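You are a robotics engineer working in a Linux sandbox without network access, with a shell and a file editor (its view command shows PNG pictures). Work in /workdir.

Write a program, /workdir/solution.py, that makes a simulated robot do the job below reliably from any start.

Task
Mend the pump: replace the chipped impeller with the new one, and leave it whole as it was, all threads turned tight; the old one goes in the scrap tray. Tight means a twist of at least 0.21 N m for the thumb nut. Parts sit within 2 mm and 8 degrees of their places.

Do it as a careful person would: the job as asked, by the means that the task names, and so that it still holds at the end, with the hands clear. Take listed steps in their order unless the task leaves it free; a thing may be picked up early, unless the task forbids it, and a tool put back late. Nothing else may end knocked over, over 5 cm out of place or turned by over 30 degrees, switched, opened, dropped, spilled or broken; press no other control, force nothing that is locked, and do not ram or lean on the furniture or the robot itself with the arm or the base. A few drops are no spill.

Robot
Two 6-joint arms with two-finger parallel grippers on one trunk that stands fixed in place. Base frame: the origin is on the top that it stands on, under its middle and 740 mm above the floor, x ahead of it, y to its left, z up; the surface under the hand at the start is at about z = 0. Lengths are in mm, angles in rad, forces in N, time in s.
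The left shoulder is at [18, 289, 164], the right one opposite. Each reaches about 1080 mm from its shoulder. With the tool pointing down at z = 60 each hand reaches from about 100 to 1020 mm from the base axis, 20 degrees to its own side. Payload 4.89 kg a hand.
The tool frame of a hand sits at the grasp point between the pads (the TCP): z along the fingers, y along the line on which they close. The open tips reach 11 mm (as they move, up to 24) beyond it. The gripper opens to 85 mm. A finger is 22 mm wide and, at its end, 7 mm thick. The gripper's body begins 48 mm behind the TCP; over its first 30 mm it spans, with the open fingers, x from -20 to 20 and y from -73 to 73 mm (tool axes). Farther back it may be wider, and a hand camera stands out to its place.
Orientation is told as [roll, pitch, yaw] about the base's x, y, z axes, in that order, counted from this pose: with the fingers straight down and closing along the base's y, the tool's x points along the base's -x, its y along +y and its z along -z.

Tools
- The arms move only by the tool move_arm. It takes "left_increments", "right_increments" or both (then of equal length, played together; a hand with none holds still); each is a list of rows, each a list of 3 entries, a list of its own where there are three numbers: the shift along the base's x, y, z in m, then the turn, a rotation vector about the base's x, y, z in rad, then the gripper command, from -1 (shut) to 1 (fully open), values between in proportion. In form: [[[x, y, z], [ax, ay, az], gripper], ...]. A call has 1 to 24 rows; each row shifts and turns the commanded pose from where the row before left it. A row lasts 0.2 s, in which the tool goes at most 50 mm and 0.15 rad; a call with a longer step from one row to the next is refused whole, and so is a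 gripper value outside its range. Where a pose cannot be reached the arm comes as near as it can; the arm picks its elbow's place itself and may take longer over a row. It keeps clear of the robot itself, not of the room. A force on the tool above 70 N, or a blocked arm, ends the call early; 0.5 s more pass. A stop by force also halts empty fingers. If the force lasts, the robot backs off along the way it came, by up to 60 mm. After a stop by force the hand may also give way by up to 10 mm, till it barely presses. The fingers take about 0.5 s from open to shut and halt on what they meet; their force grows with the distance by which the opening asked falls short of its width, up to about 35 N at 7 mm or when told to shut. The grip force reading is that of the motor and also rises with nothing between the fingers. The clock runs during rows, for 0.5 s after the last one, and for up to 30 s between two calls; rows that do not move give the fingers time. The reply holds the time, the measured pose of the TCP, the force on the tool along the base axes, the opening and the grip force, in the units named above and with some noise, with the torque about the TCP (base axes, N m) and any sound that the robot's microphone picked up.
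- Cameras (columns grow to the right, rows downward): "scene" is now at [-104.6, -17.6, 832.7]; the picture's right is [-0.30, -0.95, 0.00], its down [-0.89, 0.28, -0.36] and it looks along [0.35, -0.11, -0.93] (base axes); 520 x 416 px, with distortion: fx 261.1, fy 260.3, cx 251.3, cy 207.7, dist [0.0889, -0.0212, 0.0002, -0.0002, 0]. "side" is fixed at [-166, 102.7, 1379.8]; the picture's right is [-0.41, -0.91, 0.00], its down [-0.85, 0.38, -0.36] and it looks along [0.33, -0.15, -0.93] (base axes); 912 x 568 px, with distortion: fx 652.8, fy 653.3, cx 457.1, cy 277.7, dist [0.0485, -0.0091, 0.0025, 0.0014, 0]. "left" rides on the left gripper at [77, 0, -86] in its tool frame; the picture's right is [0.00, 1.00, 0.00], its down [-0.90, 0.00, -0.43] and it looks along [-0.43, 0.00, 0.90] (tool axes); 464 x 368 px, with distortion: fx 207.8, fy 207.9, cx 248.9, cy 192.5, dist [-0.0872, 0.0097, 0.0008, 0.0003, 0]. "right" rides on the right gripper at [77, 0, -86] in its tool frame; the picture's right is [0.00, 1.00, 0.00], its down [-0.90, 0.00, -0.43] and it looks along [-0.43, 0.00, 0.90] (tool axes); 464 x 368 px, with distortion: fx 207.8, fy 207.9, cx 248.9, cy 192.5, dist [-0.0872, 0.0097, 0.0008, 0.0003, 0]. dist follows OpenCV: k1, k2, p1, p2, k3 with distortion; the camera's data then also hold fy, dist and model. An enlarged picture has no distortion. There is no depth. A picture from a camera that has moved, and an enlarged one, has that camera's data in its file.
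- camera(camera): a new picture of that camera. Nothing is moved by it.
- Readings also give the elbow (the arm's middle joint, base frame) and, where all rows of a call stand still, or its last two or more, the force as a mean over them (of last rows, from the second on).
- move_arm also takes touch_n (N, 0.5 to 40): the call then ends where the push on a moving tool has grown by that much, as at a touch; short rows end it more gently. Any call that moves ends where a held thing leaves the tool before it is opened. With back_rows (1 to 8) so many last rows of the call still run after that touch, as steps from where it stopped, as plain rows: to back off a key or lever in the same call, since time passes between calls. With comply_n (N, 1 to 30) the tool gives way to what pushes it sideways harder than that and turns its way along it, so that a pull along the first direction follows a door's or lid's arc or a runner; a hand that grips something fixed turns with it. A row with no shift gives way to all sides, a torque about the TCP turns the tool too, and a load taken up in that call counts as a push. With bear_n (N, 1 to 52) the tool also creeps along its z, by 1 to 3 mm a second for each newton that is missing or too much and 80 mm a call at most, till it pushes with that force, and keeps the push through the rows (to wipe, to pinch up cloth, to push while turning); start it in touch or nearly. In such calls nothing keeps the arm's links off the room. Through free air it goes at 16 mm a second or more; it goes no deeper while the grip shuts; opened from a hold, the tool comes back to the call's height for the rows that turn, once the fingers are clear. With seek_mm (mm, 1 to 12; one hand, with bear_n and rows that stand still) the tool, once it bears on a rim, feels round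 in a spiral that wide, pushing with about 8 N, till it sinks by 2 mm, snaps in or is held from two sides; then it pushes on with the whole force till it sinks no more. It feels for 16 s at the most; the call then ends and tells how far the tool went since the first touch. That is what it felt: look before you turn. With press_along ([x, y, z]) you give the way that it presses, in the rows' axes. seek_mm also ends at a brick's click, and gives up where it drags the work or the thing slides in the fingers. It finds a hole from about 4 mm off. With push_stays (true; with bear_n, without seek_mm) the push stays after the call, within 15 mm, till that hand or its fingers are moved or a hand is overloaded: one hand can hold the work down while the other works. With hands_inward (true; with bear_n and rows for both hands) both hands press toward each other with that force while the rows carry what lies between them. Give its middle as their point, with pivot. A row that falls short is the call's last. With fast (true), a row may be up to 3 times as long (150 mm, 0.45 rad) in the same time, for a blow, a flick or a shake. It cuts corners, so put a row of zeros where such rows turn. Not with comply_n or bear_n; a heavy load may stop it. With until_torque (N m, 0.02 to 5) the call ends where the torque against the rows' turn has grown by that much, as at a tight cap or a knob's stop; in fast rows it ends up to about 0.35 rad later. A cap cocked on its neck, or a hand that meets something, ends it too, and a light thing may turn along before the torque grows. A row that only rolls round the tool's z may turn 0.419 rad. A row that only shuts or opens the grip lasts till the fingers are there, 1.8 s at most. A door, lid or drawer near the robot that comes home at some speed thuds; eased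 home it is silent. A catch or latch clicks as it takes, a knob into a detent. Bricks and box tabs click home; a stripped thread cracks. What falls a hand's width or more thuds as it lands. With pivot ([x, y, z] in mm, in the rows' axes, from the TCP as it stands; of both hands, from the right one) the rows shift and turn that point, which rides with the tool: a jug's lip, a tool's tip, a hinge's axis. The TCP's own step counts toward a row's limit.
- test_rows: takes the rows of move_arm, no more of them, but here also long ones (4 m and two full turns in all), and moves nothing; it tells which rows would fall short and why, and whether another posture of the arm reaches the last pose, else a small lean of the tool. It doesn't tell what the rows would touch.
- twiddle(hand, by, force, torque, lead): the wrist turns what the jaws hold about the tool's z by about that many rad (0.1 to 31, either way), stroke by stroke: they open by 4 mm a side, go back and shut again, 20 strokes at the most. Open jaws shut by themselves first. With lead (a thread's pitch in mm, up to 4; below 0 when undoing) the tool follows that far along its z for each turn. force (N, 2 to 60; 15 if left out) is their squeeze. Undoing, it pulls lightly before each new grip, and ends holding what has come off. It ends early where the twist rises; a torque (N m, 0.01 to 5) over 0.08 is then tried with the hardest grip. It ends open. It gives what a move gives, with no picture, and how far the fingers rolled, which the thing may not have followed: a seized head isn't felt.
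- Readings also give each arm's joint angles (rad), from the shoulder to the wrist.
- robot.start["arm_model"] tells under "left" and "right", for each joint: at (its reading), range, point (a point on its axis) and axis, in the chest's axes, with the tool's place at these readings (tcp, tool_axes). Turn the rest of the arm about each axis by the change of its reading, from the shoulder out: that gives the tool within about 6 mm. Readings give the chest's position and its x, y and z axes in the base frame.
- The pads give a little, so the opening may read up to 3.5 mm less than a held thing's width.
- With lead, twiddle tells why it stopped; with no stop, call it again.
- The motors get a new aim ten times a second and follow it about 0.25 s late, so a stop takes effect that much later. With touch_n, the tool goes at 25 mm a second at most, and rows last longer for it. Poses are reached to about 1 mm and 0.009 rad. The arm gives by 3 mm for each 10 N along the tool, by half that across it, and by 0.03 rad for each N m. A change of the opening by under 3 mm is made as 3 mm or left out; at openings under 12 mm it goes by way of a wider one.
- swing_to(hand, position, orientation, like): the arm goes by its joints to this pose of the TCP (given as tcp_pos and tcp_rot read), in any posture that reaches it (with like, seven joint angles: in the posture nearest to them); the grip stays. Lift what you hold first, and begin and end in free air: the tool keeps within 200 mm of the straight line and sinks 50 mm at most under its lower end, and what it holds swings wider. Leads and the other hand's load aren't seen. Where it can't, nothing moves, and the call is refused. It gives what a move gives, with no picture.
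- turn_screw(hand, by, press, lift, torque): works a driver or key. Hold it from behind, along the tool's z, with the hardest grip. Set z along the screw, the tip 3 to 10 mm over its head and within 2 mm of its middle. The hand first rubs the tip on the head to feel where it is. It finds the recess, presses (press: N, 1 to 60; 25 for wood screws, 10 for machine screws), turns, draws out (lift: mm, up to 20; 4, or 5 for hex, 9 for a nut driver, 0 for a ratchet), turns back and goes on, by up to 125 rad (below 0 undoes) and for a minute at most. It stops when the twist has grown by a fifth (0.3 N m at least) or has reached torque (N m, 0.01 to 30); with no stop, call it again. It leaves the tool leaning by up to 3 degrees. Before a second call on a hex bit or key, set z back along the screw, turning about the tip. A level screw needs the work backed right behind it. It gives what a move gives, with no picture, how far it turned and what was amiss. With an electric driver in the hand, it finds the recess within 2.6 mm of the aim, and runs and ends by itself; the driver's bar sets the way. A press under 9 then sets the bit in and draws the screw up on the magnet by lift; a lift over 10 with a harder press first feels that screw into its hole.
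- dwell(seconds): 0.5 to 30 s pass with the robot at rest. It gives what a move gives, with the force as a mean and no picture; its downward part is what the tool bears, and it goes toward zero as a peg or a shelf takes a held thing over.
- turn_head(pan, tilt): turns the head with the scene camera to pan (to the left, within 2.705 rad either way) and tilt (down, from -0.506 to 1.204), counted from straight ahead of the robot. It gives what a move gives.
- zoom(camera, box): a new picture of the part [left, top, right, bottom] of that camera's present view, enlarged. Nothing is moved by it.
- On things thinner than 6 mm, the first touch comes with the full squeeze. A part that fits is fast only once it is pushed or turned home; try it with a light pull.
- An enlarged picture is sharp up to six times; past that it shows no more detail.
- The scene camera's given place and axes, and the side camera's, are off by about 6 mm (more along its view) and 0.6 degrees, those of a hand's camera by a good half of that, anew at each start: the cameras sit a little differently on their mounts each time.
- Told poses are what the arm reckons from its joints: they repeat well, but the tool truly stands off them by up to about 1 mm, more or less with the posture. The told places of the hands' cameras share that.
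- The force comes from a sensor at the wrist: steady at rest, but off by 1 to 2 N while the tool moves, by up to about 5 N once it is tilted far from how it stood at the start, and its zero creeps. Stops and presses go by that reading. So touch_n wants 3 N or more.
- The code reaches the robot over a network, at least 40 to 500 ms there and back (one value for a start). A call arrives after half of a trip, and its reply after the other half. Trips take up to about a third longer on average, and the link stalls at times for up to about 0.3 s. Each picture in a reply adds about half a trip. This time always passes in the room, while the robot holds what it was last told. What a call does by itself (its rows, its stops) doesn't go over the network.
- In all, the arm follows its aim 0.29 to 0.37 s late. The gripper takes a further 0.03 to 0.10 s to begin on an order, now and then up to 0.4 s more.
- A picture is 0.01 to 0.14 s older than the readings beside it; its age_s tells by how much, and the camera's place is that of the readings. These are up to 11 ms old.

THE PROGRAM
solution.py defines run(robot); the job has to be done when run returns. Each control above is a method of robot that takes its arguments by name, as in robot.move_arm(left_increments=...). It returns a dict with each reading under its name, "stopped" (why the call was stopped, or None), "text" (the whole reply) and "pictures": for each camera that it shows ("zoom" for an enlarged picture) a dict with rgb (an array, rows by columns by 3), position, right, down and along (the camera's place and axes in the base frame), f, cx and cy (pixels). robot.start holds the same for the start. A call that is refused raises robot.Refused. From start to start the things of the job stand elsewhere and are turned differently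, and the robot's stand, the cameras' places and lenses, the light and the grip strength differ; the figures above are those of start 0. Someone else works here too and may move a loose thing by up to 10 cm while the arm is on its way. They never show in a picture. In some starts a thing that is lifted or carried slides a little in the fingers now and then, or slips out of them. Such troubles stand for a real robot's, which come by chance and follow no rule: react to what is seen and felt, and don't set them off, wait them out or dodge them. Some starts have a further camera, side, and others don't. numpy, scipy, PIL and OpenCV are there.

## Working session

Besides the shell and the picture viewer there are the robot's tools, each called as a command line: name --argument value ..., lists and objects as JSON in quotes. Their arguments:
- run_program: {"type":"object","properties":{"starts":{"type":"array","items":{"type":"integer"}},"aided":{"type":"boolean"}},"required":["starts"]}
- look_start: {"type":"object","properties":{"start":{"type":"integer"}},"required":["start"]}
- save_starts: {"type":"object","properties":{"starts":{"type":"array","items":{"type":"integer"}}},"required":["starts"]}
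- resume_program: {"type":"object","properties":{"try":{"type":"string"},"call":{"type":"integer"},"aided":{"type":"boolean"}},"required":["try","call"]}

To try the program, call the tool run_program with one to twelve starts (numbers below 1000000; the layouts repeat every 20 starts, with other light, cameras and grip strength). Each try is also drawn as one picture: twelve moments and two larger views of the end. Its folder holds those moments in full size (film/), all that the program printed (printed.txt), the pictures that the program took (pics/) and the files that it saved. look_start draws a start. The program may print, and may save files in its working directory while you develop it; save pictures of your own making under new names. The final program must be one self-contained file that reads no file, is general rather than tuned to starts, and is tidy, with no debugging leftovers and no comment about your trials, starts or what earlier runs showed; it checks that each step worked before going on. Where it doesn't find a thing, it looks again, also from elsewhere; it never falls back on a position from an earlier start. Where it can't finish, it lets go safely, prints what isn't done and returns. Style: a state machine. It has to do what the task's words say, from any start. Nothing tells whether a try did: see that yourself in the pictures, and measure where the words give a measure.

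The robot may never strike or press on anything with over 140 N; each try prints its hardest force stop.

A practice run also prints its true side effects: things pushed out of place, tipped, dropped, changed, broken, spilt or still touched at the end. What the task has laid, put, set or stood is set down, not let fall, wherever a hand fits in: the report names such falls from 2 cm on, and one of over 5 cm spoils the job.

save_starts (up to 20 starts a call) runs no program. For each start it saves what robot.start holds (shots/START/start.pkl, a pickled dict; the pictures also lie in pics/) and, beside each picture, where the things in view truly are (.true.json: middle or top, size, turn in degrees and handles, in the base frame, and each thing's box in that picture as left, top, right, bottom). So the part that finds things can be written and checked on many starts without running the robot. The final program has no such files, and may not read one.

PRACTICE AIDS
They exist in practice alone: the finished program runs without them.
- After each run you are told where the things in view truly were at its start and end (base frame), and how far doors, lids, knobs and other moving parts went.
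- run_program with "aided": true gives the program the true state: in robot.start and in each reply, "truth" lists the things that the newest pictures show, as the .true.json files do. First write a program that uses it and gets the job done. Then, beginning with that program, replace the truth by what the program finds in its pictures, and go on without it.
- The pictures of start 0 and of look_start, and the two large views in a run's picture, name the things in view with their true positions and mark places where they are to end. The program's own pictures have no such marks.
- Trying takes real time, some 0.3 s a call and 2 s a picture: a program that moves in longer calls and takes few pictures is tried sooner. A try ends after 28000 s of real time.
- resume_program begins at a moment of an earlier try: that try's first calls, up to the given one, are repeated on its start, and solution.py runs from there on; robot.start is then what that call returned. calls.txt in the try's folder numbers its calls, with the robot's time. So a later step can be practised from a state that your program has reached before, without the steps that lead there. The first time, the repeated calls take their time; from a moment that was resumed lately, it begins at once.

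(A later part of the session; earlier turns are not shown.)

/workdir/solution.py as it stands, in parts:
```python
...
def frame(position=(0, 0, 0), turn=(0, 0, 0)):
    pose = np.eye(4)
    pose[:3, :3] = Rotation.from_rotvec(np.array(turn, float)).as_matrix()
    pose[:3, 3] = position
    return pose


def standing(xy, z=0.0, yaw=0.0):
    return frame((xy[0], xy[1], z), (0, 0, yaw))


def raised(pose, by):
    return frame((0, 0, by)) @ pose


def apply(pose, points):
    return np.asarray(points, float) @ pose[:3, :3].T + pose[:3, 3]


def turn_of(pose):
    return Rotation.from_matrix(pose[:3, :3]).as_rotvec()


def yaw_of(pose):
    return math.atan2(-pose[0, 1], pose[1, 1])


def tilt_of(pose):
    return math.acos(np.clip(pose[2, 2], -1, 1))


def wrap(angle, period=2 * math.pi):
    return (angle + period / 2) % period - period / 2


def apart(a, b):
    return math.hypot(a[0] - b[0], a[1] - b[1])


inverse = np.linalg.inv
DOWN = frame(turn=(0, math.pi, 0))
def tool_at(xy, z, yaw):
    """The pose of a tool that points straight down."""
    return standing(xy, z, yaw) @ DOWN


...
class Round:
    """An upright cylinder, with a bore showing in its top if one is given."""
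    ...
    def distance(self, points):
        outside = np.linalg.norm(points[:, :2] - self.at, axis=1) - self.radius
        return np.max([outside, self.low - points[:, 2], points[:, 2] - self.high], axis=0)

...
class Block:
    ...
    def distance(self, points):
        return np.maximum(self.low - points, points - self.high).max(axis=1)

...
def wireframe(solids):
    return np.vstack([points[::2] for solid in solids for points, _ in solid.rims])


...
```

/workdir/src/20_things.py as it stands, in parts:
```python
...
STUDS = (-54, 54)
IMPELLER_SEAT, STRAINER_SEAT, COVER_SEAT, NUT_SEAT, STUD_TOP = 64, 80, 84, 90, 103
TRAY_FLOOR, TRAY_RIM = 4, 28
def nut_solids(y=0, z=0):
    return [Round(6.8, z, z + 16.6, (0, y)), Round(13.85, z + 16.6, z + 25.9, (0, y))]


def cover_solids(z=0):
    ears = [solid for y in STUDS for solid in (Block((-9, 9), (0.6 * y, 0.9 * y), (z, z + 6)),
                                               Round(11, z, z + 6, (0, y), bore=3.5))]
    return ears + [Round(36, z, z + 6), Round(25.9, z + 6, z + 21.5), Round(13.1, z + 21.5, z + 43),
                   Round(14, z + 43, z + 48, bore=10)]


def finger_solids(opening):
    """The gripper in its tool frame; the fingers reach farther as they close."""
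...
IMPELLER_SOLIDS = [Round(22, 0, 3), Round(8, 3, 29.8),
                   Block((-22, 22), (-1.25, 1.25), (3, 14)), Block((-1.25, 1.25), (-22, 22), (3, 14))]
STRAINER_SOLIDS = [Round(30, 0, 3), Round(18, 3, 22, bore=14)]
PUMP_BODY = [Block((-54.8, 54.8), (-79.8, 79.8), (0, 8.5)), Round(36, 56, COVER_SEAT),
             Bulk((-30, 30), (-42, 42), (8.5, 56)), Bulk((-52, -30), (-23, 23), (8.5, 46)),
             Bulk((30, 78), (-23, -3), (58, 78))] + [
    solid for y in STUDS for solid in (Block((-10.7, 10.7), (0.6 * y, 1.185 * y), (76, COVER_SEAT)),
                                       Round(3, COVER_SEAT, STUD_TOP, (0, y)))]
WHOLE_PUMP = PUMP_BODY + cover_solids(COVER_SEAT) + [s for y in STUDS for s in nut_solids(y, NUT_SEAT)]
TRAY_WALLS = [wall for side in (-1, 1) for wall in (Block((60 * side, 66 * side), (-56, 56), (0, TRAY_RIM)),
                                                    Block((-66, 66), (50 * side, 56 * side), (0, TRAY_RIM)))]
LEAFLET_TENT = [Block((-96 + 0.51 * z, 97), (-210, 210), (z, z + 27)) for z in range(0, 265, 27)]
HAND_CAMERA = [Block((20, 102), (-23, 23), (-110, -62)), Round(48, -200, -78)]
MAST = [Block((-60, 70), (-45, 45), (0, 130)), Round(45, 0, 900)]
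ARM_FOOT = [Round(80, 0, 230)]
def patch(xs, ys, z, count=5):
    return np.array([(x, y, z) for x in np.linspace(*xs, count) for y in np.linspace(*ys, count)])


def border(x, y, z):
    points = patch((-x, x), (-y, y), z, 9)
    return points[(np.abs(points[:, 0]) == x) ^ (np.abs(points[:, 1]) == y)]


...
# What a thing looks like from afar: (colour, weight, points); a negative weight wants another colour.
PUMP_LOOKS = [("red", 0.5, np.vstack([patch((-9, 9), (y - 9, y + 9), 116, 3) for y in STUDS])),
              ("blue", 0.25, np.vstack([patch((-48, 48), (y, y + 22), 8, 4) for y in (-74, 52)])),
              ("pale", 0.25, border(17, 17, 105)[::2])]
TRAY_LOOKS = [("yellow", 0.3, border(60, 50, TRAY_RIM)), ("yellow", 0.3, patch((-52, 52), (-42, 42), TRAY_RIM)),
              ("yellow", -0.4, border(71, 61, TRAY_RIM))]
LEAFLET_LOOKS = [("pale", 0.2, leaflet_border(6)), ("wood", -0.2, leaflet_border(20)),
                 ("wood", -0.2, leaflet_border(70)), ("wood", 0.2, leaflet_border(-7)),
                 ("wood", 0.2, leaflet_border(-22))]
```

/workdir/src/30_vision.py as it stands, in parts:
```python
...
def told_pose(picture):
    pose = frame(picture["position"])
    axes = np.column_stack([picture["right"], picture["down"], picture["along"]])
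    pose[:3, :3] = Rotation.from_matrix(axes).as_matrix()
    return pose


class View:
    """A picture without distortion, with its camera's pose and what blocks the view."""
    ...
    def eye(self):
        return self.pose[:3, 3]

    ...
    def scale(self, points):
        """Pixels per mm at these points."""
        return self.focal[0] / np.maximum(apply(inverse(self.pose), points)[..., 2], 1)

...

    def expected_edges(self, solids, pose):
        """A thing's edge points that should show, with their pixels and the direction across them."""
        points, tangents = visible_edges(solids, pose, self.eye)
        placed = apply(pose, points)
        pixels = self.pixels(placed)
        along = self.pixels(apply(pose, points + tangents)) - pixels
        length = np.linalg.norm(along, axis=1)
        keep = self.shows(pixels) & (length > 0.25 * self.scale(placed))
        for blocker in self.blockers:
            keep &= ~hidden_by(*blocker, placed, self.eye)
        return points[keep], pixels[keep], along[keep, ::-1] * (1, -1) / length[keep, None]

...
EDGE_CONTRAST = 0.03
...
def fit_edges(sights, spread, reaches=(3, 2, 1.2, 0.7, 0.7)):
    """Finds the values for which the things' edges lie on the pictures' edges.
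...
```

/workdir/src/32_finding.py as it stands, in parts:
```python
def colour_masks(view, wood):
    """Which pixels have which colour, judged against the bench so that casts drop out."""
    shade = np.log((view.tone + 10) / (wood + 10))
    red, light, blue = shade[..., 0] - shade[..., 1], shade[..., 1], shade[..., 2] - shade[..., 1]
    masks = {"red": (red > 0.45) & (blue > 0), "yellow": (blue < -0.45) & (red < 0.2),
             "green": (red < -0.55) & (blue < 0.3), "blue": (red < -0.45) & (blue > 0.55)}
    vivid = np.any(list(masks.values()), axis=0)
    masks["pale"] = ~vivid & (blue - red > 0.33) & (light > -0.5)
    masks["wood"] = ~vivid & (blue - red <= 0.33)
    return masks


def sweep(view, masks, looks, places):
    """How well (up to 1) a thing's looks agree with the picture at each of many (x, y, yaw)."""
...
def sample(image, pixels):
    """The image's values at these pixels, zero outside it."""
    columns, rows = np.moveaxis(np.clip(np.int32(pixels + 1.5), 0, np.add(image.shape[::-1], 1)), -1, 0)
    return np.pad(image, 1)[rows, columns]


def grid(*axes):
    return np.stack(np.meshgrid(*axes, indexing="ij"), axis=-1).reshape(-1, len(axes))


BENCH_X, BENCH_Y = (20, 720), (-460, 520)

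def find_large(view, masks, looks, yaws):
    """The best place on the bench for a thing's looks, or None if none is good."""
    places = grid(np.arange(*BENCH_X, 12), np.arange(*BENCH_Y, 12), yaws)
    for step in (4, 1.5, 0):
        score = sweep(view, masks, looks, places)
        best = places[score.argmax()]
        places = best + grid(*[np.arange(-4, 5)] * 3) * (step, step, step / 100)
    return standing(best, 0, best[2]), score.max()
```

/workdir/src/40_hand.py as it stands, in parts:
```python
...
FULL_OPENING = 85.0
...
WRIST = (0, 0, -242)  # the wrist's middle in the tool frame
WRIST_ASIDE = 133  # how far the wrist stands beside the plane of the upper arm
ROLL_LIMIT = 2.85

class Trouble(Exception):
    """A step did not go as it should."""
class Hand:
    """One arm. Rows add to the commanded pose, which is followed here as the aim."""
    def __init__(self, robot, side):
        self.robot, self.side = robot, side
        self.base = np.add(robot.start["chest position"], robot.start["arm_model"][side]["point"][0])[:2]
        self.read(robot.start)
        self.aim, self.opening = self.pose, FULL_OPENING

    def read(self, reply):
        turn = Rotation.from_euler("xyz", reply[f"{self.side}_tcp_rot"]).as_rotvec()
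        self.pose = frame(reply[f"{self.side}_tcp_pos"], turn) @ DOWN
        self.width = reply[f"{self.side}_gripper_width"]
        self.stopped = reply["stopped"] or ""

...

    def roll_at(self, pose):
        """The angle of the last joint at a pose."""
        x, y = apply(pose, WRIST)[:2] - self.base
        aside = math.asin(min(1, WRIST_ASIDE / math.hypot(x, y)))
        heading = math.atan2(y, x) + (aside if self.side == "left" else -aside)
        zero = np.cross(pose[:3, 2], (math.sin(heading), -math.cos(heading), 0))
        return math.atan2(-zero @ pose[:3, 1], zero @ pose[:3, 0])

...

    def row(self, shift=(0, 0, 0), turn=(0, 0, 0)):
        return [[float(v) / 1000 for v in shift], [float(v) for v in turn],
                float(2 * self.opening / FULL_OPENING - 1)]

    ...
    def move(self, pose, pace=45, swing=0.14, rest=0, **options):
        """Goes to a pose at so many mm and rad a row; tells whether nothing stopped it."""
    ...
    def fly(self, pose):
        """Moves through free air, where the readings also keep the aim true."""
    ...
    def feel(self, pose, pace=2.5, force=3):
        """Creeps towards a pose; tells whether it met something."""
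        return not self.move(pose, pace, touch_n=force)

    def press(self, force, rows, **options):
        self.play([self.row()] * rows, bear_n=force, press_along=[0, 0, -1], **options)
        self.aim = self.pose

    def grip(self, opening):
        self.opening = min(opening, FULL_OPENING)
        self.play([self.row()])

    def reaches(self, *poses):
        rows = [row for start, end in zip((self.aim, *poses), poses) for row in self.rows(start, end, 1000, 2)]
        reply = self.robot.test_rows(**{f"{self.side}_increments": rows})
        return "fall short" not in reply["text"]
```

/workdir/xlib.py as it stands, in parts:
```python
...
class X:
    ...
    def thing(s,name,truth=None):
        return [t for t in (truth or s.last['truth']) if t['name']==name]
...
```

View /tmp/a.png

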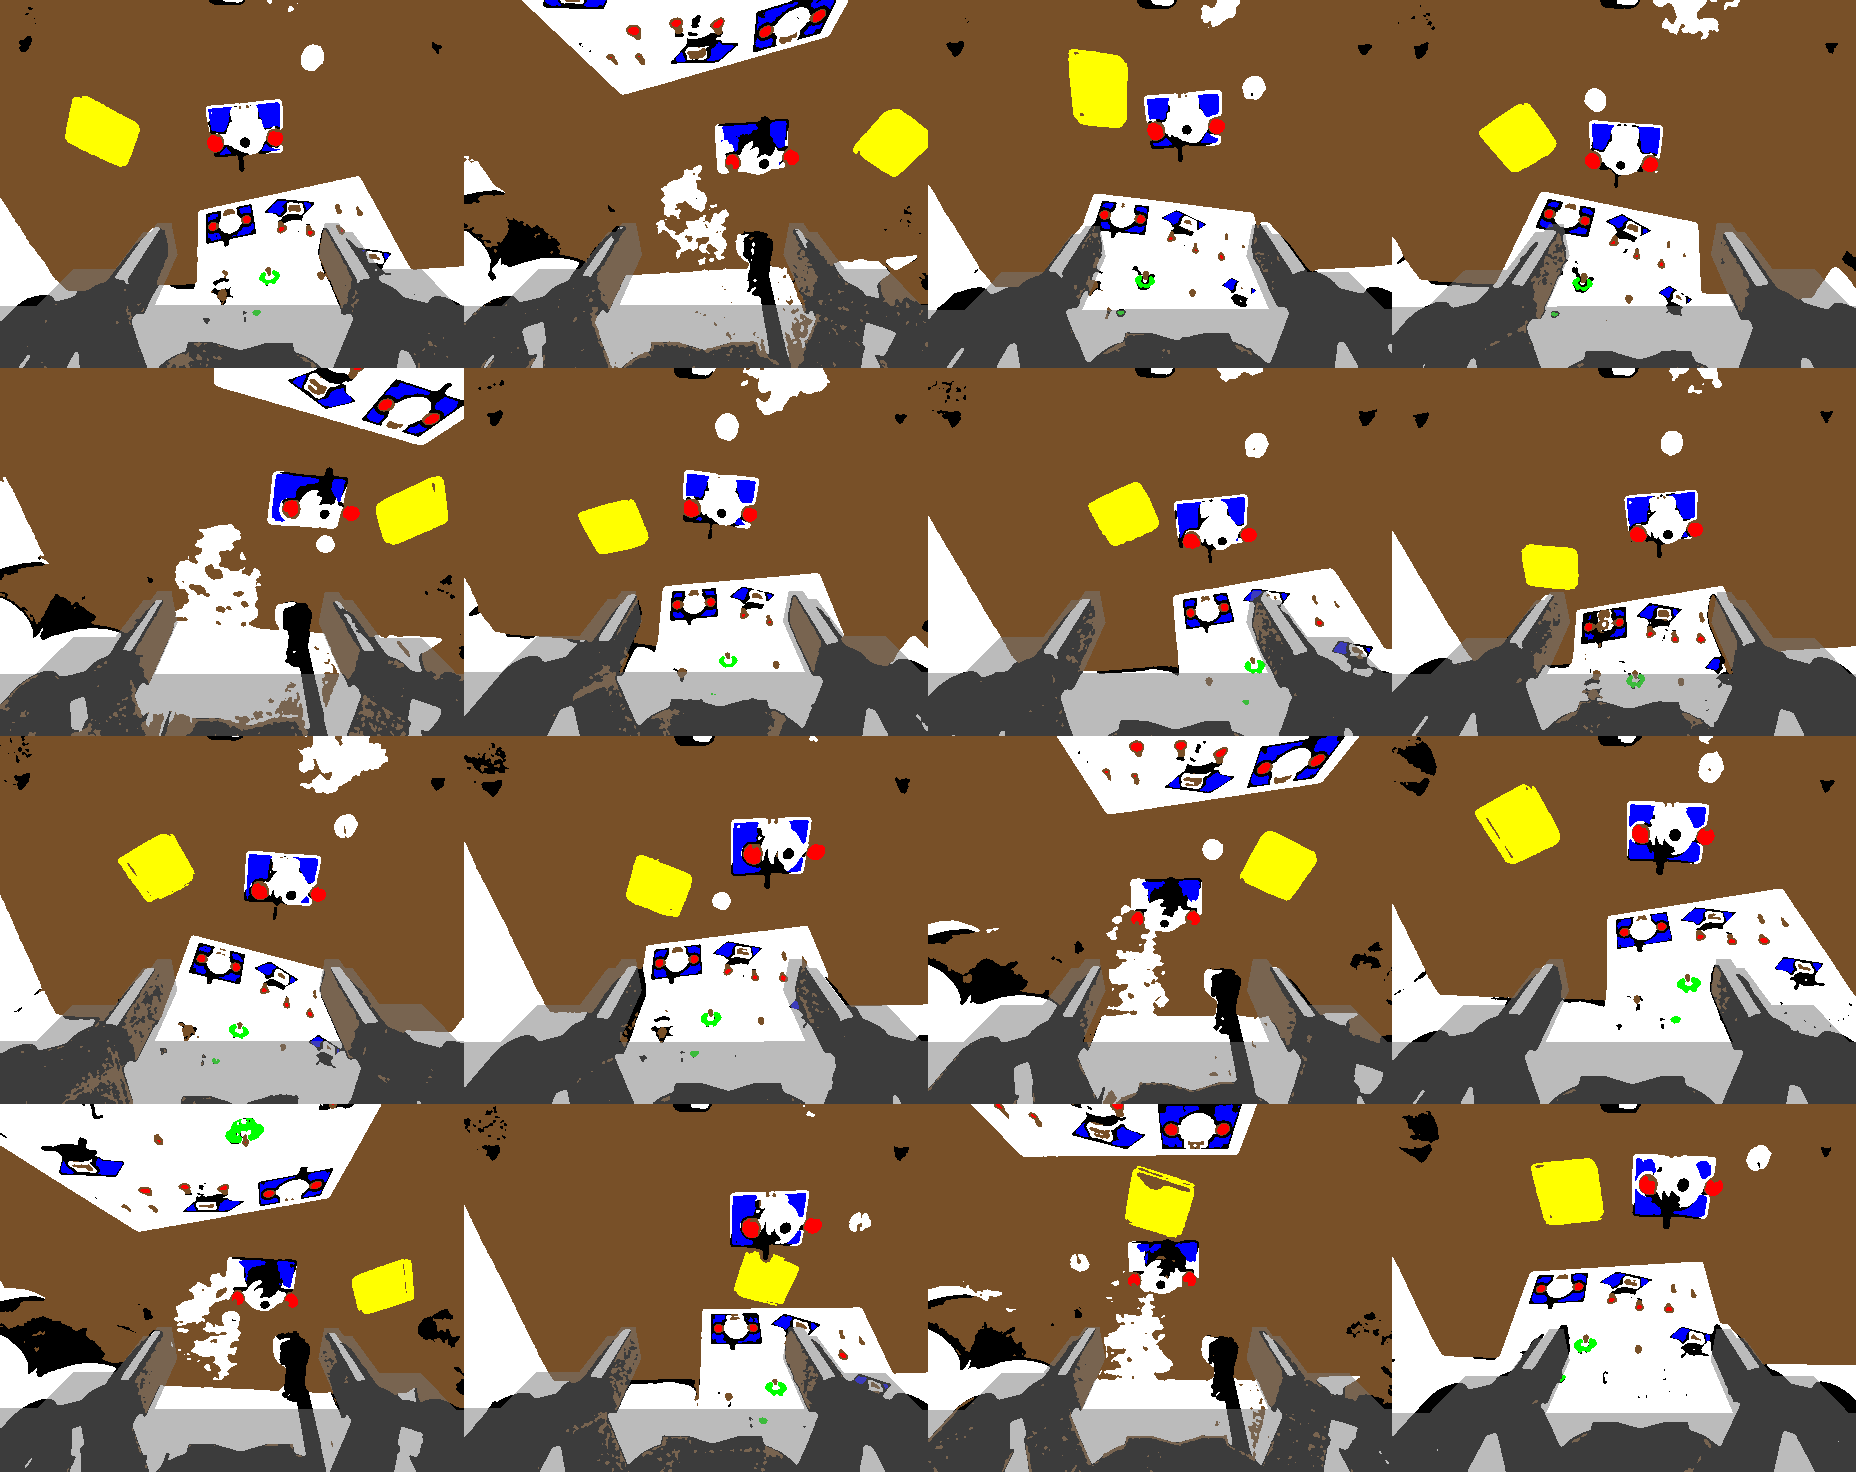

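```bash
cd /workdir && python - <<'E'
p='src/20_things.py'; s=open(p).read()
old=s[s.index('PUMP_LOOKS ='):s.index('TRAY_LOOKS =')]
s=s.replace(old,'''PUMP_LOOKS = [("red", 0.45, np.vstack([patch((-7, 7), (y - 7, y + 7), 116, 3) for y in STUDS])),
              ("red", -0.15, np.vstack([border(17, 17, 116)[::2] + (0, y, 0) for y in STUDS])),
              ("wood", -0.25, border(48, 72, 8)), ("wood", 0.15, border(64, 88, 8))]
''')
s+='''@dataclass(eq=False)
class Kind:
    solids: list
    colour: str
    radius: float
    period: float  # the turn after which it looks the same; 0 if it is round
    width: float  # where it is gripped
    grip: float  # the height of the TCP above its foot when it is gripped
    entry: float  # the height above its seat at which it can first meet the pump
    rest: float  # the height above its seat to which it sinks without force

    @property
    def looks(self):
        inner = 0.6 * min(self.radius, 36)
        middle = patch((-inner, inner), (-inner, inner), 15)
        return [(self.colour, 0.4, middle), ("edged", 0.4, middle),
                ("edged", -0.2, border(self.radius + 20, self.radius + 20, 15))]


NUT = Kind(nut_solids(), "red", 14, 0, 27.6, 37, 13, 6)
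COVER = Kind(cover_solids(), "pale", 65, math.pi, 27.6, 53, 19, 0)
STRAINER = Kind(STRAINER_SOLIDS, "green", 30, 0, 36, 30, 4, 0)
NEW_IMPELLER = Kind(IMPELLER_SOLIDS, "pale", 22, math.pi / 2, 16, 41, 13, 12)
OLD_IMPELLER = Kind(IMPELLER_SOLIDS, "wood", 22, math.pi / 2, 16, 41, 13, 12)


class Place(Enum):
    PUMP = "in the pump"
    BENCH = "on the bench"
    TRAY = "in the scrap tray"
    UNKNOWN = "not accounted for"


@dataclass(eq=False)
class Part:
    name: str
    kind: Kind
    seat: np.ndarray  # in the pump's frame
    place: Place = Place.PUMP
    fast: bool = True  # screwed tight or pressed home
    pose: np.ndarray = None


'''
open(p,'w').write(s)

p='src/32_finding.py'; s=open(p).read()
s=s.replace('''    return masks
''','''    masks["edged"] = ndimage.binary_dilation(np.abs(view.edge_field()) > 2 * EDGE_CONTRAST, iterations=2)
    return masks
''',1)
s=s[:s.index('def find_large')]+'''def find_large(view, masks, looks, most_yaw):
    """The pose on the bench that fits a thing's looks best, or None if none fits."""
    places = grid(np.arange(*BENCH_X, 10), np.arange(*BENCH_Y, 10), np.arange(-most_yaw, most_yaw, most_yaw / 9))
    for step in (3, 1.5, 0):
        score = sweep(view, masks, looks, places)
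        best = places[score.argmax()] if step else places[score > score.max() - 0.02].mean(axis=0)
        places = best + grid(*[np.arange(-5, 6)] * 3) * (step, step, step / 100)
    return standing(best, 0, best[2]) if score.max() > 0.55 else None


def find_small(view, masks, looks):
    """The likeliest spots on the bench for a part."""
    places = grid(np.arange(*BENCH_X, 4), np.arange(*BENCH_Y, 4), [0])
    score, spots = sweep(view, masks, looks, places), []
    while score.max() > 0.3 and len(spots) < 3:
        spots.append(places[score.argmax()])
        score[np.linalg.norm(places - spots[-1], axis=1) < 35] = 0
    return spots


def recognise(view, solids, guesses, spread, search=12):
    """The pose of a thing that is within search mm of one of the guesses, and the share of its
    edges that the picture confirms. The spread is of shifts and turns along and across the view."""
    field = view.edge_field()
    field = ndimage.gaussian_filter(field, 0.6 * view.scale(guesses[0][:3, 3]))
    field /= np.maximum(np.abs(field), EDGE_CONTRAST)
    steps = np.arange(-search, search + 0.1, 1.0)
    shifts, trials = grid(steps, steps, [0]), []
    for guess in guesses:
        _, pixels, across = view.expected_edges(solids, guess)
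        middle = apply(guess, (0, 0, 15))
        offsets = view.pixels(middle + shifts) - view.pixels(middle)
        agreement = sample(field, pixels[None] + offsets[:, None]) * (across @ (1, -1j)) ** 2
        score = agreement.real.sum(axis=1) / (len(pixels) + 20)
        trials.append((score.max(), frame(shifts[score.argmax()]) @ guess))
    trials.sort(key=lambda trial: -trial[0])
    return max((refine(view, solids, pose, spread) for _, pose in trials[:4]), key=lambda fit: fit[1])


def refine(view, solids, guess, spread):
    axes = frame(apply(guess, (0, 0, 15)), (0, 0, math.atan2(view.pose[0, 0], -view.pose[1, 0])))

    def moved(values):
        return axes @ frame(values[:3], values[3:]) @ inverse(axes) @ guess

    values, share = fit_edges(lambda values: [(view, solids, moved(values))], spread, (2, 1.2, 0.7, 0.7))
    return moved(values), share


'''
open(p,'w').write(s)

p='src/30_vision.py'; s=open(p).read()
s=s.replace('''    def expected_edges(''','''    def edge_field(self):
        """Each pixel's edge as a complex number: its contrast, at twice its angle."""
        rise = np.gradient(self.tone, axis=1) + 1j * np.gradient(self.tone, axis=0)
        doubled = np.sum(rise ** 2, axis=2)
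        return doubled / (np.sqrt(np.abs(doubled)) + 1e-6) / (self.tone.max(axis=2) + 25)

    def expected_edges(''')
open(p,'w').write(s)

p='src/40_hand.py'; s=open(p).read()
old=s[s.index('    def roll_at('):s.index('    def row(')]
s=s.replace(old,'''    def heading_at(self, pose):
        x, y = apply(pose, WRIST)[:2] - self.base[:2]
        aside = math.asin(min(1, WRIST_ASIDE / math.hypot(x, y)))
        return math.atan2(y, x) + (aside if self.side == "left" else -aside)

    def roll_at(self, pose):
        """The angle of the last joint at a pose."""
        heading = self.heading_at(pose)
        zero = np.cross(pose[:3, 2], (math.sin(heading), -math.cos(heading), 0))
        return math.atan2(-zero @ pose[:3, 1], zero @ pose[:3, 0])

    def elbow_out_at(self, pose):
        """How far the elbow would stand to the outer side of its shoulder."""
        heading = self.heading_at(pose)
        x, y, up = apply(pose, WRIST) - self.base
        ahead = x * math.cos(heading) + y * math.sin(heading) - WRIST_AHEAD
        span = math.hypot(ahead, up)
        bend = math.acos(np.clip((UPPER_ARM ** 2 + span ** 2 - FOREARM ** 2) / (2 * UPPER_ARM * span), -1, 1))
        return UPPER_ARM * math.sin(math.atan2(ahead, up) - bend) * math.sin(heading) * np.sign(self.base[1])

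    def rolled(self, pose, roll):
        return pose @ frame(turn=(0, 0, roll - self.roll_at(pose)))

    def path(self, start, end, count):
        """Poses along a straight line, turning the way round that the last joint allows."""
        lean = Rotation.align_vectors([end[:3, 2]], [start[:3, 2]])[0].as_rotvec()
        first, last, poses = self.roll_at(start), self.roll_at(end), []
        for share in np.linspace(0, 1, count + 1):
            pose = frame(turn=share * lean) @ start
            pose[:3, 3] = start[:3, 3] + share * (end - start)[:3, 3]
            poses.append(self.rolled(pose, first + share * (last - first)))
        return poses

    def rows(self, start, end, pace, swing):
        shift = (end - start)[:3, 3]
        count = 1 + int(max(np.linalg.norm(shift) / pace, abs(self.roll_at(end) - self.roll_at(start)) / 2))
        while True:
            poses = self.path(start, end, count)
            turns = [turn_of(b @ inverse(a)) for a, b in zip(poses, poses[1:])]
            if np.linalg.norm(turns, axis=1).max() <= swing:
                return [self.row(shift / count, turn) for turn in turns]
            count += 1

''')
s=s.replace('["point"][0])[:2]','["point"][0])')
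s=s.replace('''WRIST_ASIDE = 133  # how far the wrist stands beside the plane of the upper arm
''','''UPPER_ARM, FOREARM, WRIST_AHEAD, WRIST_ASIDE = 425, 392, 100, 133
''')
open(p,'w').write(s)
E
cat > src/50_eye.py <<'E'
class Eye:
    """A hand's camera, with the correction for how it really sits on its mount."""

    def __init__(self, hand):
        self.hand, self.correction = hand, np.eye(4)
        self.lens = hand.robot.start["pictures"][hand.side]
        self.mount = inverse(hand.pose) @ told_pose(self.lens)

    def view(self, picture, things):
        return View(picture, self.correction, [(finger_solids(self.hand.width), self.hand.pose), *things])

    def wide(self, things=()):
        return self.view(self.hand.robot.camera(camera=self.hand.side)["pictures"][self.hand.side], things)

    def zoom(self, point, radius, things=()):
        x, y, z = apply(inverse(self.hand.pose @ self.mount @ self.correction), point)
        size = np.array(self.lens["rgb"].shape[1::-1])
        half = size * np.clip(self.lens["f"] * radius / z / size[1], 1 / 12, 1 / 2)
        middle = np.array([self.lens["cx"], self.lens["cy"]]) + self.lens["f"] * np.array([x, y]) / z
        middle = np.clip(middle, half, size - half)
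        box = [int(v) for v in (*(middle - half), *(middle + half))]
        return self.view(self.hand.robot.zoom(camera=self.hand.side, box=box)["pictures"]["zoom"], things)


E
cat > src/60_job.py <<'E'
# ---------------------------------------------------------------------------
# The job
# ---------------------------------------------------------------------------

CRUISE, HIGH = 195, 370  # TCP heights that clear the pump and the leaflet with a part in hand
PAD = 15  # how far beyond the TCP the pads hold a part
PLAY = 16  # how much wider than a part the fingers open
ELBOW_ROOM = 100  # a wall may stand close beside the arm
LEAD = 1.0  # of the nuts' thread
STROKE_RISE = LEAD * ROLL_LIMIT / math.pi
TIGHT = 0.3  # N m
VIEWPOINTS = [tool_at((260, 30), 400, 0), tool_at((340, -110), 400, 0), tool_at((320, 200), HIGH, 0),
              tool_at((330, 60), 400, math.pi), tool_at((200, -60), 400, math.pi / 2)]
EIGHTHS = [k * math.pi / 4 for k in (0, 1, -1, 2, -2, 3, -3, 4)]
PITCHES = (0, 0.25, -0.25, 0.5, -0.5)

# How far a part may be from its guess (shifts, turns) when it stands, is on its seat, or is held.
STANDING_SPREAD = (5, 5, 0.05, 0.001, 0.001, 0.2)
SEATED_SPREAD = (0.1, 0.3, 5, 0.01, 0.01, 0.2)
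HELD_SPREAD = (5, 5, 2, 0.002, 0.1, 0.1)


class State(Enum):
    SURVEY = auto()
    CALIBRATE = auto()
    LOCATE = auto()
    GRASP = auto()
    UNSCREW = auto()
    LIFT = auto()
    SET_DOWN = auto()
    SEAT = auto()
    PRESS_HOME = auto()
    TIGHTEN = auto()
    RECOVER = auto()
    LEAVE = auto()
    END = auto()


def leaning(pose, yaw, pitch, distance):
    """A tool that points at a frame's origin from a distance, from above but for its pitch."""
    return pose @ frame(turn=(0, 0, yaw)) @ frame(turn=(0, pitch, 0)) @ frame((0, 0, distance)) @ DOWN


def at_least(pose, z):
    return raised(pose, max(0, z - pose[2, 3]))


def clearance(points, things):
    return min(solid.distance(apply(inverse(pose), points)).min() for solids, pose in things for solid in solids)


class Job:
    """The state machine: each state is the method of its name, and returns the next state."""

    def __init__(self, robot):
        self.robot = robot
        self.hand, self.idle_hand = Hand(robot, "right"), Hand(robot, "left")
        self.eye = Eye(self.hand)
        self.pump = self.tray = self.leaflet = self.wood = None
        self.held = None  # the pose of the part in the tool frame
        nuts = [Part(f"{side} thumb nut", NUT, frame((0, y, NUT_SEAT))) for side, y in zip(("right", "left"), STUDS)]
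        cover = Part("cover", COVER, frame((0, 0, COVER_SEAT)))
        strainer = Part("strainer", STRAINER, frame((0, 0, STRAINER_SEAT)))
        old = Part("chipped impeller", OLD_IMPELLER, frame((0, 0, IMPELLER_SEAT)))
        self.spare = Part("new impeller", NEW_IMPELLER, old.seat, Place.UNKNOWN, fast=False)
        self.parts = [*nuts, cover, strainer, old, self.spare]
        self.steps = ([(part, Place.BENCH) for part in (self.spare, *nuts, cover, strainer)] + [(old, Place.TRAY)]
                      + [(part, Place.PUMP) for part in (self.spare, strainer, cover, *nuts)])
        self.attempts = 0

    def run(self):
        state = State.SURVEY
        while state is not State.END:
            try:
                state = getattr(self, state.name.lower())()
            except (Trouble, self.robot.Refused) as trouble:
                print(f"{state.name}: {trouble}")
                self.attempts += 1
                state = State.END if state is State.LEAVE else State.RECOVER
            if self.attempts > 10 and state is not State.END:
                state = State.LEAVE
        for part, goal in self.steps:
            print(f"Not done: the {part.name} is still to be put {goal.value}.")

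    @property
    def part(self):
        return self.steps[0][0]

    @property
    def goal(self):
        return self.steps[0][1]

    # --- Moving about -------------------------------------------------------

    def things(self, *ignoring):
        """All that is known to stand about, as (solids, pose)."""
        things = [(PUMP_BODY, self.pump), (TRAY_WALLS, self.tray), (LEAFLET_TENT, self.leaflet), (MAST, frame()),
                  (ARM_FOOT, standing(self.hand.base)), (ARM_FOOT, standing(self.idle_hand.base))]
        things += [(part.kind.solids, part.pose) for part in self.parts if part not in ignoring]
        return [thing for thing in things if thing[1] is not None]

    def choose(self, poses, opening):
        """The first of these tool poses that is roomy and in reach, or else the least cramped."""
        hand, things = self.hand, self.things(self.part)
        points = wireframe(finger_solids(opening) + HAND_CAMERA)
        cramped = []
        for pose in poses:
            above = at_least(pose, CRUISE)
            if abs(hand.roll_at(pose)) <= ROLL_LIMIT and hand.elbow_out_at(above) < ELBOW_ROOM:
                room = clearance(apply(pose, points), things)
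                if room < 15:
                    cramped.append((room, above, pose))
                elif hand.reaches(above, pose):
                    return pose
        for room, above, pose in sorted(cramped, key=lambda option: -option[0]):
            if room > 0 and hand.reaches(above, pose):
                return pose
        raise Trouble(f"there is no way to get the hand there for the {self.part.name}")

    def travel(self, pose):
        """Up, across and down to a pose."""
        hand = self.hand
        points = wireframe(finger_solids(FULL_OPENING) + HAND_CAMERA + [Round(65, 0, 60)] * hand.holding)
        for level in (CRUISE, HIGH):
            start, end = at_least(hand.aim, level), at_least(pose, level)
            if self.leaflet is not None and all(clearance(apply(step, points), [(LEAFLET_TENT, self.leaflet)]) > 10
                                                for step in hand.path(start, end, 8)):
                break
        for waypoint in (start, end, pose):
            if not np.allclose(inverse(hand.aim) @ waypoint, np.eye(4), atol=np.array([0.01, 0.01, 0.01, 1])):
                holding = hand.holding
                hand.fly(waypoint)
                if holding and not hand.holding:
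                    raise Trouble(f"the {self.part.name} slipped out of the fingers")

    def hover_over(self, spot):
        spot = standing(spot)
        self.travel(self.choose((leaning(spot, yaw, pitch, CRUISE / math.cos(pitch))
                                 for pitch in PITCHES for yaw in EIGHTHS), FULL_OPENING))

    # --- Looking ------------------------------------------------------------

    def overviews(self):
        """Wide views of the bench from one place after another, with their colours."""
        for viewpoint in VIEWPOINTS:
            self.travel(viewpoint)
            view = self.eye.wide()
            if self.wood is None:
                self.wood = np.median(view.tone[:view.size[1] // 2].reshape(-1, 3), axis=0)
            masks = colour_masks(view, self.wood)
            leaflet, tray = find_large(view, masks, LEAFLET_LOOKS, 0.7), find_large(view, masks, TRAY_LOOKS, 1.6)
            self.leaflet = self.leaflet if leaflet is None else leaflet
            self.tray = self.tray if tray is None else tray
            yield view, masks

    def sight(self, spot):
        """Looks for the part from where the hand is, and tells whether it is about this spot."""
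        part, kind = self.part, self.part.kind
        seat, turned = self.pump @ part.seat, 0 if part.pose is None else yaw_of(part.pose)
        yaws = turned + np.arange(-kind.period / 2, kind.period / 2 + 1e-6, 2.5 / kind.radius)
        if apart(spot, seat[:3, 3]) < 10:
            place, spread, search = Place.PUMP, SEATED_SPREAD, 0
            guesses = [standing(seat[:3, 3], seat[2, 3] + rise, yaw_of(seat)) for rise in range(0, 16, 3)]
            view = self.eye.zoom(apply(seat, (0, 0, 15)), kind.radius + 15)
        else:
            in_tray = np.all(np.abs(apply(inverse(self.tray), spot)[:2]) < (60, 50))
            place, spread, search = Place.TRAY if in_tray else Place.BENCH, STANDING_SPREAD, 14
            guesses = [standing(spot, TRAY_FLOOR * in_tray, yaw) for yaw in yaws]
            view = self.eye.zoom((*spot[:2], 15), kind.radius + 25, self.things(part))
        pose, share = recognise(view, kind.solids, guesses, spread, search)
        if share < 0.5:
            return False
        if not kind.period:
            pose = pose @ frame(turn=(0, 0, turned - yaw_of(pose)))
        part.pose, part.place = pose, place
        return True

    def check_hold(self):
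        """Measures how the part now sits in the fingers."""
        kind, believed = self.part.kind, self.hand.pose @ self.held
        pads = self.hand.pose @ frame((0, 0, PAD))
        guesses = [pads @ frame(turn=(0, pitch, 0)) @ inverse(pads) @ believed @ frame(turn=(0, 0, spin))
                   for pitch in (0, -0.15, 0.15, -0.3, 0.3) for spin in ((0, -0.1, 0.1) if kind.period else (0,))]
        view = self.eye.zoom(apply(believed, (0, 0, 15)), kind.radius + 12)
        pose, share = recognise(view, kind.solids, guesses, HELD_SPREAD, 8)
        if share < 0.4:
            raise Trouble(f"cannot see how the {self.part.name} sits in the fingers")
        if not kind.period:
            pose = pose @ frame(turn=(0, 0, yaw_of(believed) - yaw_of(pose)))
        points = wireframe(kind.solids)
        moved = np.linalg.norm(view.pixels(apply(pose, points)) - view.pixels(apply(believed, points)), axis=1)
        if kind.period or moved.mean() > 0.6 * view.scale(believed[:3, 3]):
            self.held = inverse(self.hand.pose) @ pose

    # --- States -------------------------------------------------------------

    def survey(self):
        """Swings the idle arm away and finds the pump, the tray and the leaflet."""
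        idle = self.idle_hand
        for bearing in (0.5, 1.3, 2.1):
            pose = idle.rolled(standing(idle.base, 0, bearing) @ tool_at((430, 0), 560, 0), 0)
            if idle.aim[2, 3] < 550 or idle.heading_at(pose) > idle.heading_at(idle.aim) + 0.1:
                idle.fly(pose)
        for view, masks in self.overviews():
            if self.leaflet is not None and self.tray is not None:
                view.blockers += [(LEAFLET_TENT, self.leaflet)]
                self.pump = find_large(view, masks, PUMP_LOOKS, 1.6)
                if self.pump is not None:
                    return State.CALIBRATE
        raise Trouble("cannot find all of pump, tray and leaflet")

    def calibrate(self):
        """Views of the pump from several sides give its pose and the camera's true place together."""
        views = []
        for yaw in (math.pi, math.pi / 2, 0):
            self.travel(self.choose((self.pump @ tool_at((0, 0), 175, yaw + more) for more in (0, 0.5, -0.5)),
                                    FULL_OPENING))
            views.append(self.eye.zoom(apply(self.pump, (0, 0, 80)), 70))

        def sights(values):
            for view in views:
                view.pose = view.told @ frame(values[:3], values[3:6])
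                yield view, WHOLE_PUMP, rough @ standing(values[6:8], 0, values[8])

        guesses = [self.pump @ frame(turn=(0, 0, yaw)) for yaw in np.linspace(-0.08, 0.08, 5)]
        apparent = [recognise(view, WHOLE_PUMP, guesses, (5, 5, 5, 0.01, 0.01, 0.1), 16)[0] for view in views[::2]]
        rough = standing(np.mean([apply(pose, (0, 0, 90)) for pose in apparent], axis=0), 0, yaw_of(apparent[1]))
        values, share = fit_edges(sights, (4, 4, 5, 0.01, 0.01, 0.01, 3, 3, 0.03), (7, 5, 3, 2, 1.2, 0.7, 0.7))
        if share < 0.6:
            raise Trouble("the close views do not show the pump as expected")
        self.eye.correction = frame(values[:3], values[3:6])
        self.pump = rough @ standing(values[6:8], 0, values[8])
        for part in self.parts:
            if part.place is Place.PUMP:
                part.pose = self.pump @ part.seat
        return State.LOCATE

    def locate(self):
        """Finds the part of the present step, and decides from its place what it needs next."""
        part = self.part
        self.hand.opening = FULL_OPENING
        if not any(self.hover_over(spot) or self.sight(spot) for spot in self.likely_spots()):
            raise Trouble(f"cannot find the {part.name}")
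        if part.place is not self.goal:
            self.attempts += 1
            return State.UNSCREW if part.kind is NUT and part.place is Place.PUMP else State.GRASP
        if part.place is Place.PUMP and part.kind.rest and not part.fast:
            return State.TIGHTEN if part.kind is NUT else State.PRESS_HOME
        self.steps.pop(0)
        self.attempts = 0
        return State.LOCATE if self.steps else State.LEAVE

    def likely_spots(self):
        if self.part.pose is not None:
            yield self.part.pose[:3, 3]
        for view, masks in self.overviews():
            view.blockers += self.things(self.part)
            yield from find_small(view, masks, self.part.kind.looks)

    def close_on_part(self):
        self.hand.grip(0)
        if abs(self.hand.width - self.part.kind.width) > 3.5:
            raise Trouble(f"the fingers missed the {self.part.name}")
        self.held = inverse(self.hand.pose) @ self.part.pose
        self.held[1, 3] = 0

    def grasp(self):
        hand, part, kind = self.hand, self.part, self.part.kind
        yaws = sorted(EIGHTHS, key=lambda yaw: abs(wrap(yaw + yaw_of(part.pose)))
                      + 5 * abs(wrap(yaw, kind.period or math.pi / 2)))
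        pads = part.pose @ frame((0, 0, kind.grip - PAD))
        if part.place is Place.PUMP:
            pads = standing(pads[:3, 3], pads[2, 3], yaw_of(pads))
        hand.opening = kind.width + PLAY
        pose = self.choose((leaning(pads, yaw, pitch, PAD) for pitch in PITCHES for yaw in yaws), hand.opening)
        self.travel(raised(pose, 30))
        if part.place is not Place.PUMP:
            before = part.pose
            if not self.sight(before[:3, 3]):
                raise Trouble(f"the {part.name} is no longer where it was")
            pose = part.pose @ inverse(before) @ pose
            hand.fly(raised(pose, 26))
        if hand.feel(pose, pace=4, force=4):
            raise Trouble(f"the fingers met something on the way to the {part.name}")
        self.close_on_part()
        return State.LIFT

    def reach_nut(self, roll):
        hand, nut = self.hand, self.part
        pose = hand.rolled(tool_at((self.pump @ nut.seat)[:3, 3], nut.pose[2, 3] + NUT.grip, 0), roll)
        hand.opening = NUT.width + 9
        self.travel(raised(pose, 16))
        if hand.feel(pose, pace=4, force=4):
            raise Trouble(f"the fingers met something on the way to the {nut.name}")
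        return pose

    def stroke(self, pose, roll, **options):
        return self.hand.move(self.hand.rolled(pose, roll), swing=0.41, **options)

    def unscrew(self):
        """Turns the nut by strokes of the wrist until a light pull lifts it."""
        hand = self.hand
        pose = self.reach_nut(ROLL_LIMIT)
        self.part.fast = False
        for _ in range(14):
            self.close_on_part()
            pose, self.part.pose = raised(pose, STROKE_RISE), raised(self.part.pose, STROKE_RISE)
            self.stroke(pose, -ROLL_LIMIT)
            if self.part.pose[2, 3] > NUT_SEAT + NUT.rest - 0.3:
                if not hand.feel(raised(hand.aim, 6), pace=1.5, force=4):
                    self.held = frame((0, 0, NUT.grip)) @ DOWN
                    return State.LIFT
                self.stroke(pose, -ROLL_LIMIT)
            hand.grip(NUT.width + 9)
            self.stroke(pose, ROLL_LIMIT)
        raise Trouble(f"the {self.part.name} does not come off")

    def lift(self):
        hand, part = self.hand, self.part
        part.place, part.fast = Place.UNKNOWN, False
        if not hand.move(raised(hand.aim, 28), pace=4) or not hand.holding:
            raise Trouble(f"the {part.name} did not come along")
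        return State.SEAT if self.goal is Place.PUMP else State.SET_DOWN

    def free_spots(self):
        """Places on the bench with room round them, those near the pump first."""
        spots = grid(np.arange(120, 461, 20), np.arange(-240, 281, 20), [4.0])
        for solids, pose in self.things(self.part):
            room = np.min([solid.distance(apply(inverse(pose), spots)) for solid in solids], axis=0)
            spots = spots[room > self.part.kind.radius + 40]
        return sorted(spots, key=lambda spot: apart(spot, self.pump[:3, 3]))

    def let_go(self):
        self.part.pose = self.hand.pose @ self.held
        self.hand.grip(self.part.kind.width + (9 if self.part.kind is NUT else PLAY))
        self.travel(at_least(self.hand.aim, CRUISE))

    def set_down(self):
        hand, part = self.hand, self.part
        if self.goal is Place.TRAY:
            self.hover_over(self.tray[:3, 3])
            view = self.eye.wide([(part.kind.solids, hand.pose @ self.held)])
            self.tray = find_large(view, colour_masks(view, self.wood), TRAY_LOOKS, 1.6)
            if self.tray is None and not any(self.tray is not None for _ in self.overviews()):
                raise Trouble("cannot find the scrap tray")
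            spots, floor, pitches = [self.tray[:3, 3]], TRAY_FLOOR, PITCHES
        else:
            spots, floor, pitches = self.free_spots(), 0, (0,)
        upright = frame(turn=(0, 0, -yaw_of(inverse(self.held)))) @ inverse(self.held)
        pose = self.choose((standing(spot, floor + part.kind.radius * abs(math.sin(pitch)), yaw)
                            @ frame(turn=(0, pitch, 0)) @ upright
                            for spot in spots for pitch in pitches for yaw in EIGHTHS), part.kind.width + PLAY)
        target = pose @ self.held
        self.travel(raised(pose, 30))
        self.check_hold()
        pose = target @ inverse(self.held)
        hand.fly(raised(pose, 25))
        if not hand.feel(raised(pose, -6)) or hand.pose[2, 3] > pose[2, 3] + 3:
            raise Trouble(f"the {part.name} did not touch down where it should")
        self.let_go()
        return State.LOCATE

    def seat(self):
        hand, part, kind = self.hand, self.part, self.part.kind
        seat = self.pump @ part.seat
        targets = [seat @ frame(turn=(0, 0, yaw)) for yaw in EIGHTHS if abs(wrap(yaw, kind.period or 1e-3)) < 0.01]
        targets = [target for target in targets if abs(hand.roll_at(target @ inverse(self.held))) < ROLL_LIMIT - 0.1]
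        target = targets[0]
        if kind.rest:
            target = min(targets, key=lambda target: abs(yaw_of(target @ inverse(self.held))))
        self.travel(raised(target, kind.entry + 18) @ inverse(self.held))
        self.check_hold()
        pose = target @ inverse(self.held)
        hand.fly(raised(pose, kind.entry + 6))
        hand.feel(raised(pose, kind.rest - 4), pace=2)
        if kind is NEW_IMPELLER:
            hand.press(30, 6, seek_mm=3)
        elif hand.pose[2, 3] > pose[2, 3] + kind.rest + 2:
            hand.press(8, 4, seek_mm=3)
        if hand.pose[2, 3] > pose[2, 3] + min(kind.rest, 6) + 2:
            raise Trouble(f"the {part.name} does not go onto its seat")
        self.let_go()
        return State.LOCATE

    def press_home(self):
        """Presses the impeller's hub down with the shut fingers."""
        hand, part = self.hand, self.part
        pose = self.pump @ part.seat @ tool_at((0, 0), 30 + 23, 0)
        hand.grip(0)
        self.travel(raised(pose, 18))
        hand.feel(raised(pose, -4))
        hand.press(50, 12)
        hand.move(raised(pose, 10), pace=5)
        hand.feel(raised(pose, -4))
        part.fast = True
        self.travel(at_least(hand.aim, CRUISE))
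        return State.LOCATE

    def tighten(self):
        """Runs the nut down by strokes of the wrist, then turns it to its torque."""
        hand, nut = self.hand, self.part
        pose = self.reach_nut(-ROLL_LIMIT)
        for _ in range(14):
            self.close_on_part()
            pose = at_least(raised(pose, -STROKE_RISE), NUT_SEAT + NUT.grip - 1)
            if not self.stroke(pose, ROLL_LIMIT, until_torque=0.15):
                break
            hand.grip(NUT.width + 9)
            self.stroke(pose, -ROLL_LIMIT)
        else:
            raise Trouble(f"the {nut.name} does not take its thread")
        hand.grip(NUT.width + 9)
        hand.fly(hand.rolled(tool_at(pose[:3, 3], NUT_SEAT + NUT.grip, 0), 0))
        hand.read(self.robot.twiddle(hand=hand.side, by=1.5, force=30, torque=TIGHT, lead=LEAD))
        hand.aim = hand.pose
        nut.fast = "torque asked" in hand.stopped
        self.travel(at_least(hand.aim, CRUISE))
        if not nut.fast:
            raise Trouble(f"the {nut.name} did not reach its torque")
        return State.LOCATE

    def recover(self):
        hand = self.hand
        if self.parts[0].pose is None:
            return State.SURVEY
        if hand.holding and self.part.place is Place.UNKNOWN:
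            return State.LIFT
        hand.grip(max(hand.width, self.part.kind.width) + 9)
        self.travel(at_least(hand.aim, CRUISE))
        return State.LOCATE

    def leave(self):
        self.travel(VIEWPOINTS[0])
        return State.END


def run(robot):
    Job(robot).run()
E
cat > src/90_dev.py <<'E'


# ======================= development only =======================
import pickle, time
np.set_printoptions(precision=2, suppress=True, linewidth=200)
LOG = open('log.txt', 'w'); REC = []; TRUTH = {}
def log(*a): print(*a, file=LOG, flush=True)
def ps(P): return '[%.1f %.1f %.1f y%.1f t%.1f]' % (*P[:3, 3], math.degrees(yaw_of(P)), math.degrees(tilt_of(P)))
class Spy:
    def __init__(s, robot): s._r = robot; s.n = 0; s.start = robot.start; s.Refused = robot.Refused; s.t = 0
    def __getattr__(s, name):
        def call(**kw):
            s.n += 1; r = getattr(s._r, name)(**kw)
            opts = {k: v for k, v in kw.items() if 'increments' not in k and k not in ('fast', 'press_along', 'camera', 'hand')}
            if 'right_tcp_pos' in r and name not in ('test_rows',):
                s.t = r['t']
                extra = {k: v for k, v in r.items() if not k.startswith(('left', 'right', 'chest', 'head', 'stopped')) and k not in ('t', 'text', 'truth', 'pictures')}
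                rest = [l for l in r['text'].split('\n') if not l.startswith(('left', 'right', 'chest', 'head', 't:')) and 'changed by as much' not in l]
                log('   ', s.n, name[:4], 't%.0f' % r['t'], len(kw.get('right_increments', ())), opts or '', r['right_tcp_pos'], r['right_tcp_rot'], 'F', r['right_wrist_force'], 'Tz', r['right_wrist_torque'][2], 'w', r['right_gripper_width'], r['right_grip_force'], 'TOUCH' * ('changed by as much' in r['text']), ' | '.join(rest)[:300])
            elif name == 'test_rows':
                if 'fall short' in r['text']: log('   ', s.n, 'test', r['text'][:160].replace('\n', ' '))
            else:
                s.pic = list(r['pictures'].values())[0]; s.truth = r.get('truth') or []; log('   ', s.n, name)
            return r
        return call
_recognise = recognise
def recognise(view, solids, guesses, spread, *a, **k):
    t0 = time.process_time(); pose, share = _recognise(view, solids, guesses, spread, *a, **k)
    name = JOB.part.name.replace('right ', '').replace('left ', '')
    T = [t for t in SPY.truth if name in t['name'] and 'centre' in t]; tr = ''
    if T and solids is not WHOLE_PUMP:
        t = min(T, key=lambda t: np.linalg.norm(t['centre'] - pose[:3, 3])); tr = 'TRUE err %s z%s y%s t%s' % (apply(pose, (0, 0, t['size'][2] / 2)) - t['centre'], t['foot_top_z'][0], t['yaw'], t['tilt'])
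    log('  SEE', SPY.n, name, ps(pose), 'share %.2f' % share, 'guess', ps(guesses[0]), len(guesses), '%.1fs' % (time.process_time() - t0), tr)
    pic = dict(SPY.pic); pic['rgb'] = cv2.imencode('.png', np.asarray(pic['rgb'], np.uint8))[1].tobytes()
    REC.append(dict(n=SPY.n, pic=pic, correction=JOB.eye.correction, tool=JOB.hand.pose, width=JOB.hand.width, part=JOB.part.name, pump=JOB.pump, pose=pose, share=share, guesses=guesses, spread=spread, truth=SPY.truth, whole=solids is WHOLE_PUMP, wood=JOB.wood))
    return pose, share
def traced(name):
    f = getattr(Job, name)
    def g(self):
        log(name.upper(), *((self.part.name, self.goal.name) if self.steps else ()), 'att', self.attempts)
        try: r = f(self)
        except (Trouble, SPY.Refused) as e: log('!!! TROUBLE', e); print('@%d t%.0f' % (SPY.n, SPY.t), end=' '); raise
        if name == 'calibrate': log('  CAL', ps(self.pump), self.eye.correction[:3, 3], 1000 * turn_of(self.eye.correction))
        return r
    setattr(Job, name, g)
for st in State:
    if st is not State.END: traced(st.name.lower())
def run(robot):
    global JOB, SPY
    SPY = Spy(robot); JOB = Job(SPY)
    try: JOB.run()
    finally: pickle.dump(REC, open('rec.pkl', 'wb'))
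E
cat > build.sh <<'E'
#!/bin/bash
cd /workdir
if [ "$1" = final ]; then cat src/[1-8]*.py > solution.py; else cat src/[1-9]*.py $1 > solution.py; fi
python -m py_compile solution.py && wc -l solution.py
E
chmod +x build.sh; ./build.sh
```

```text
1179 solution.py
```

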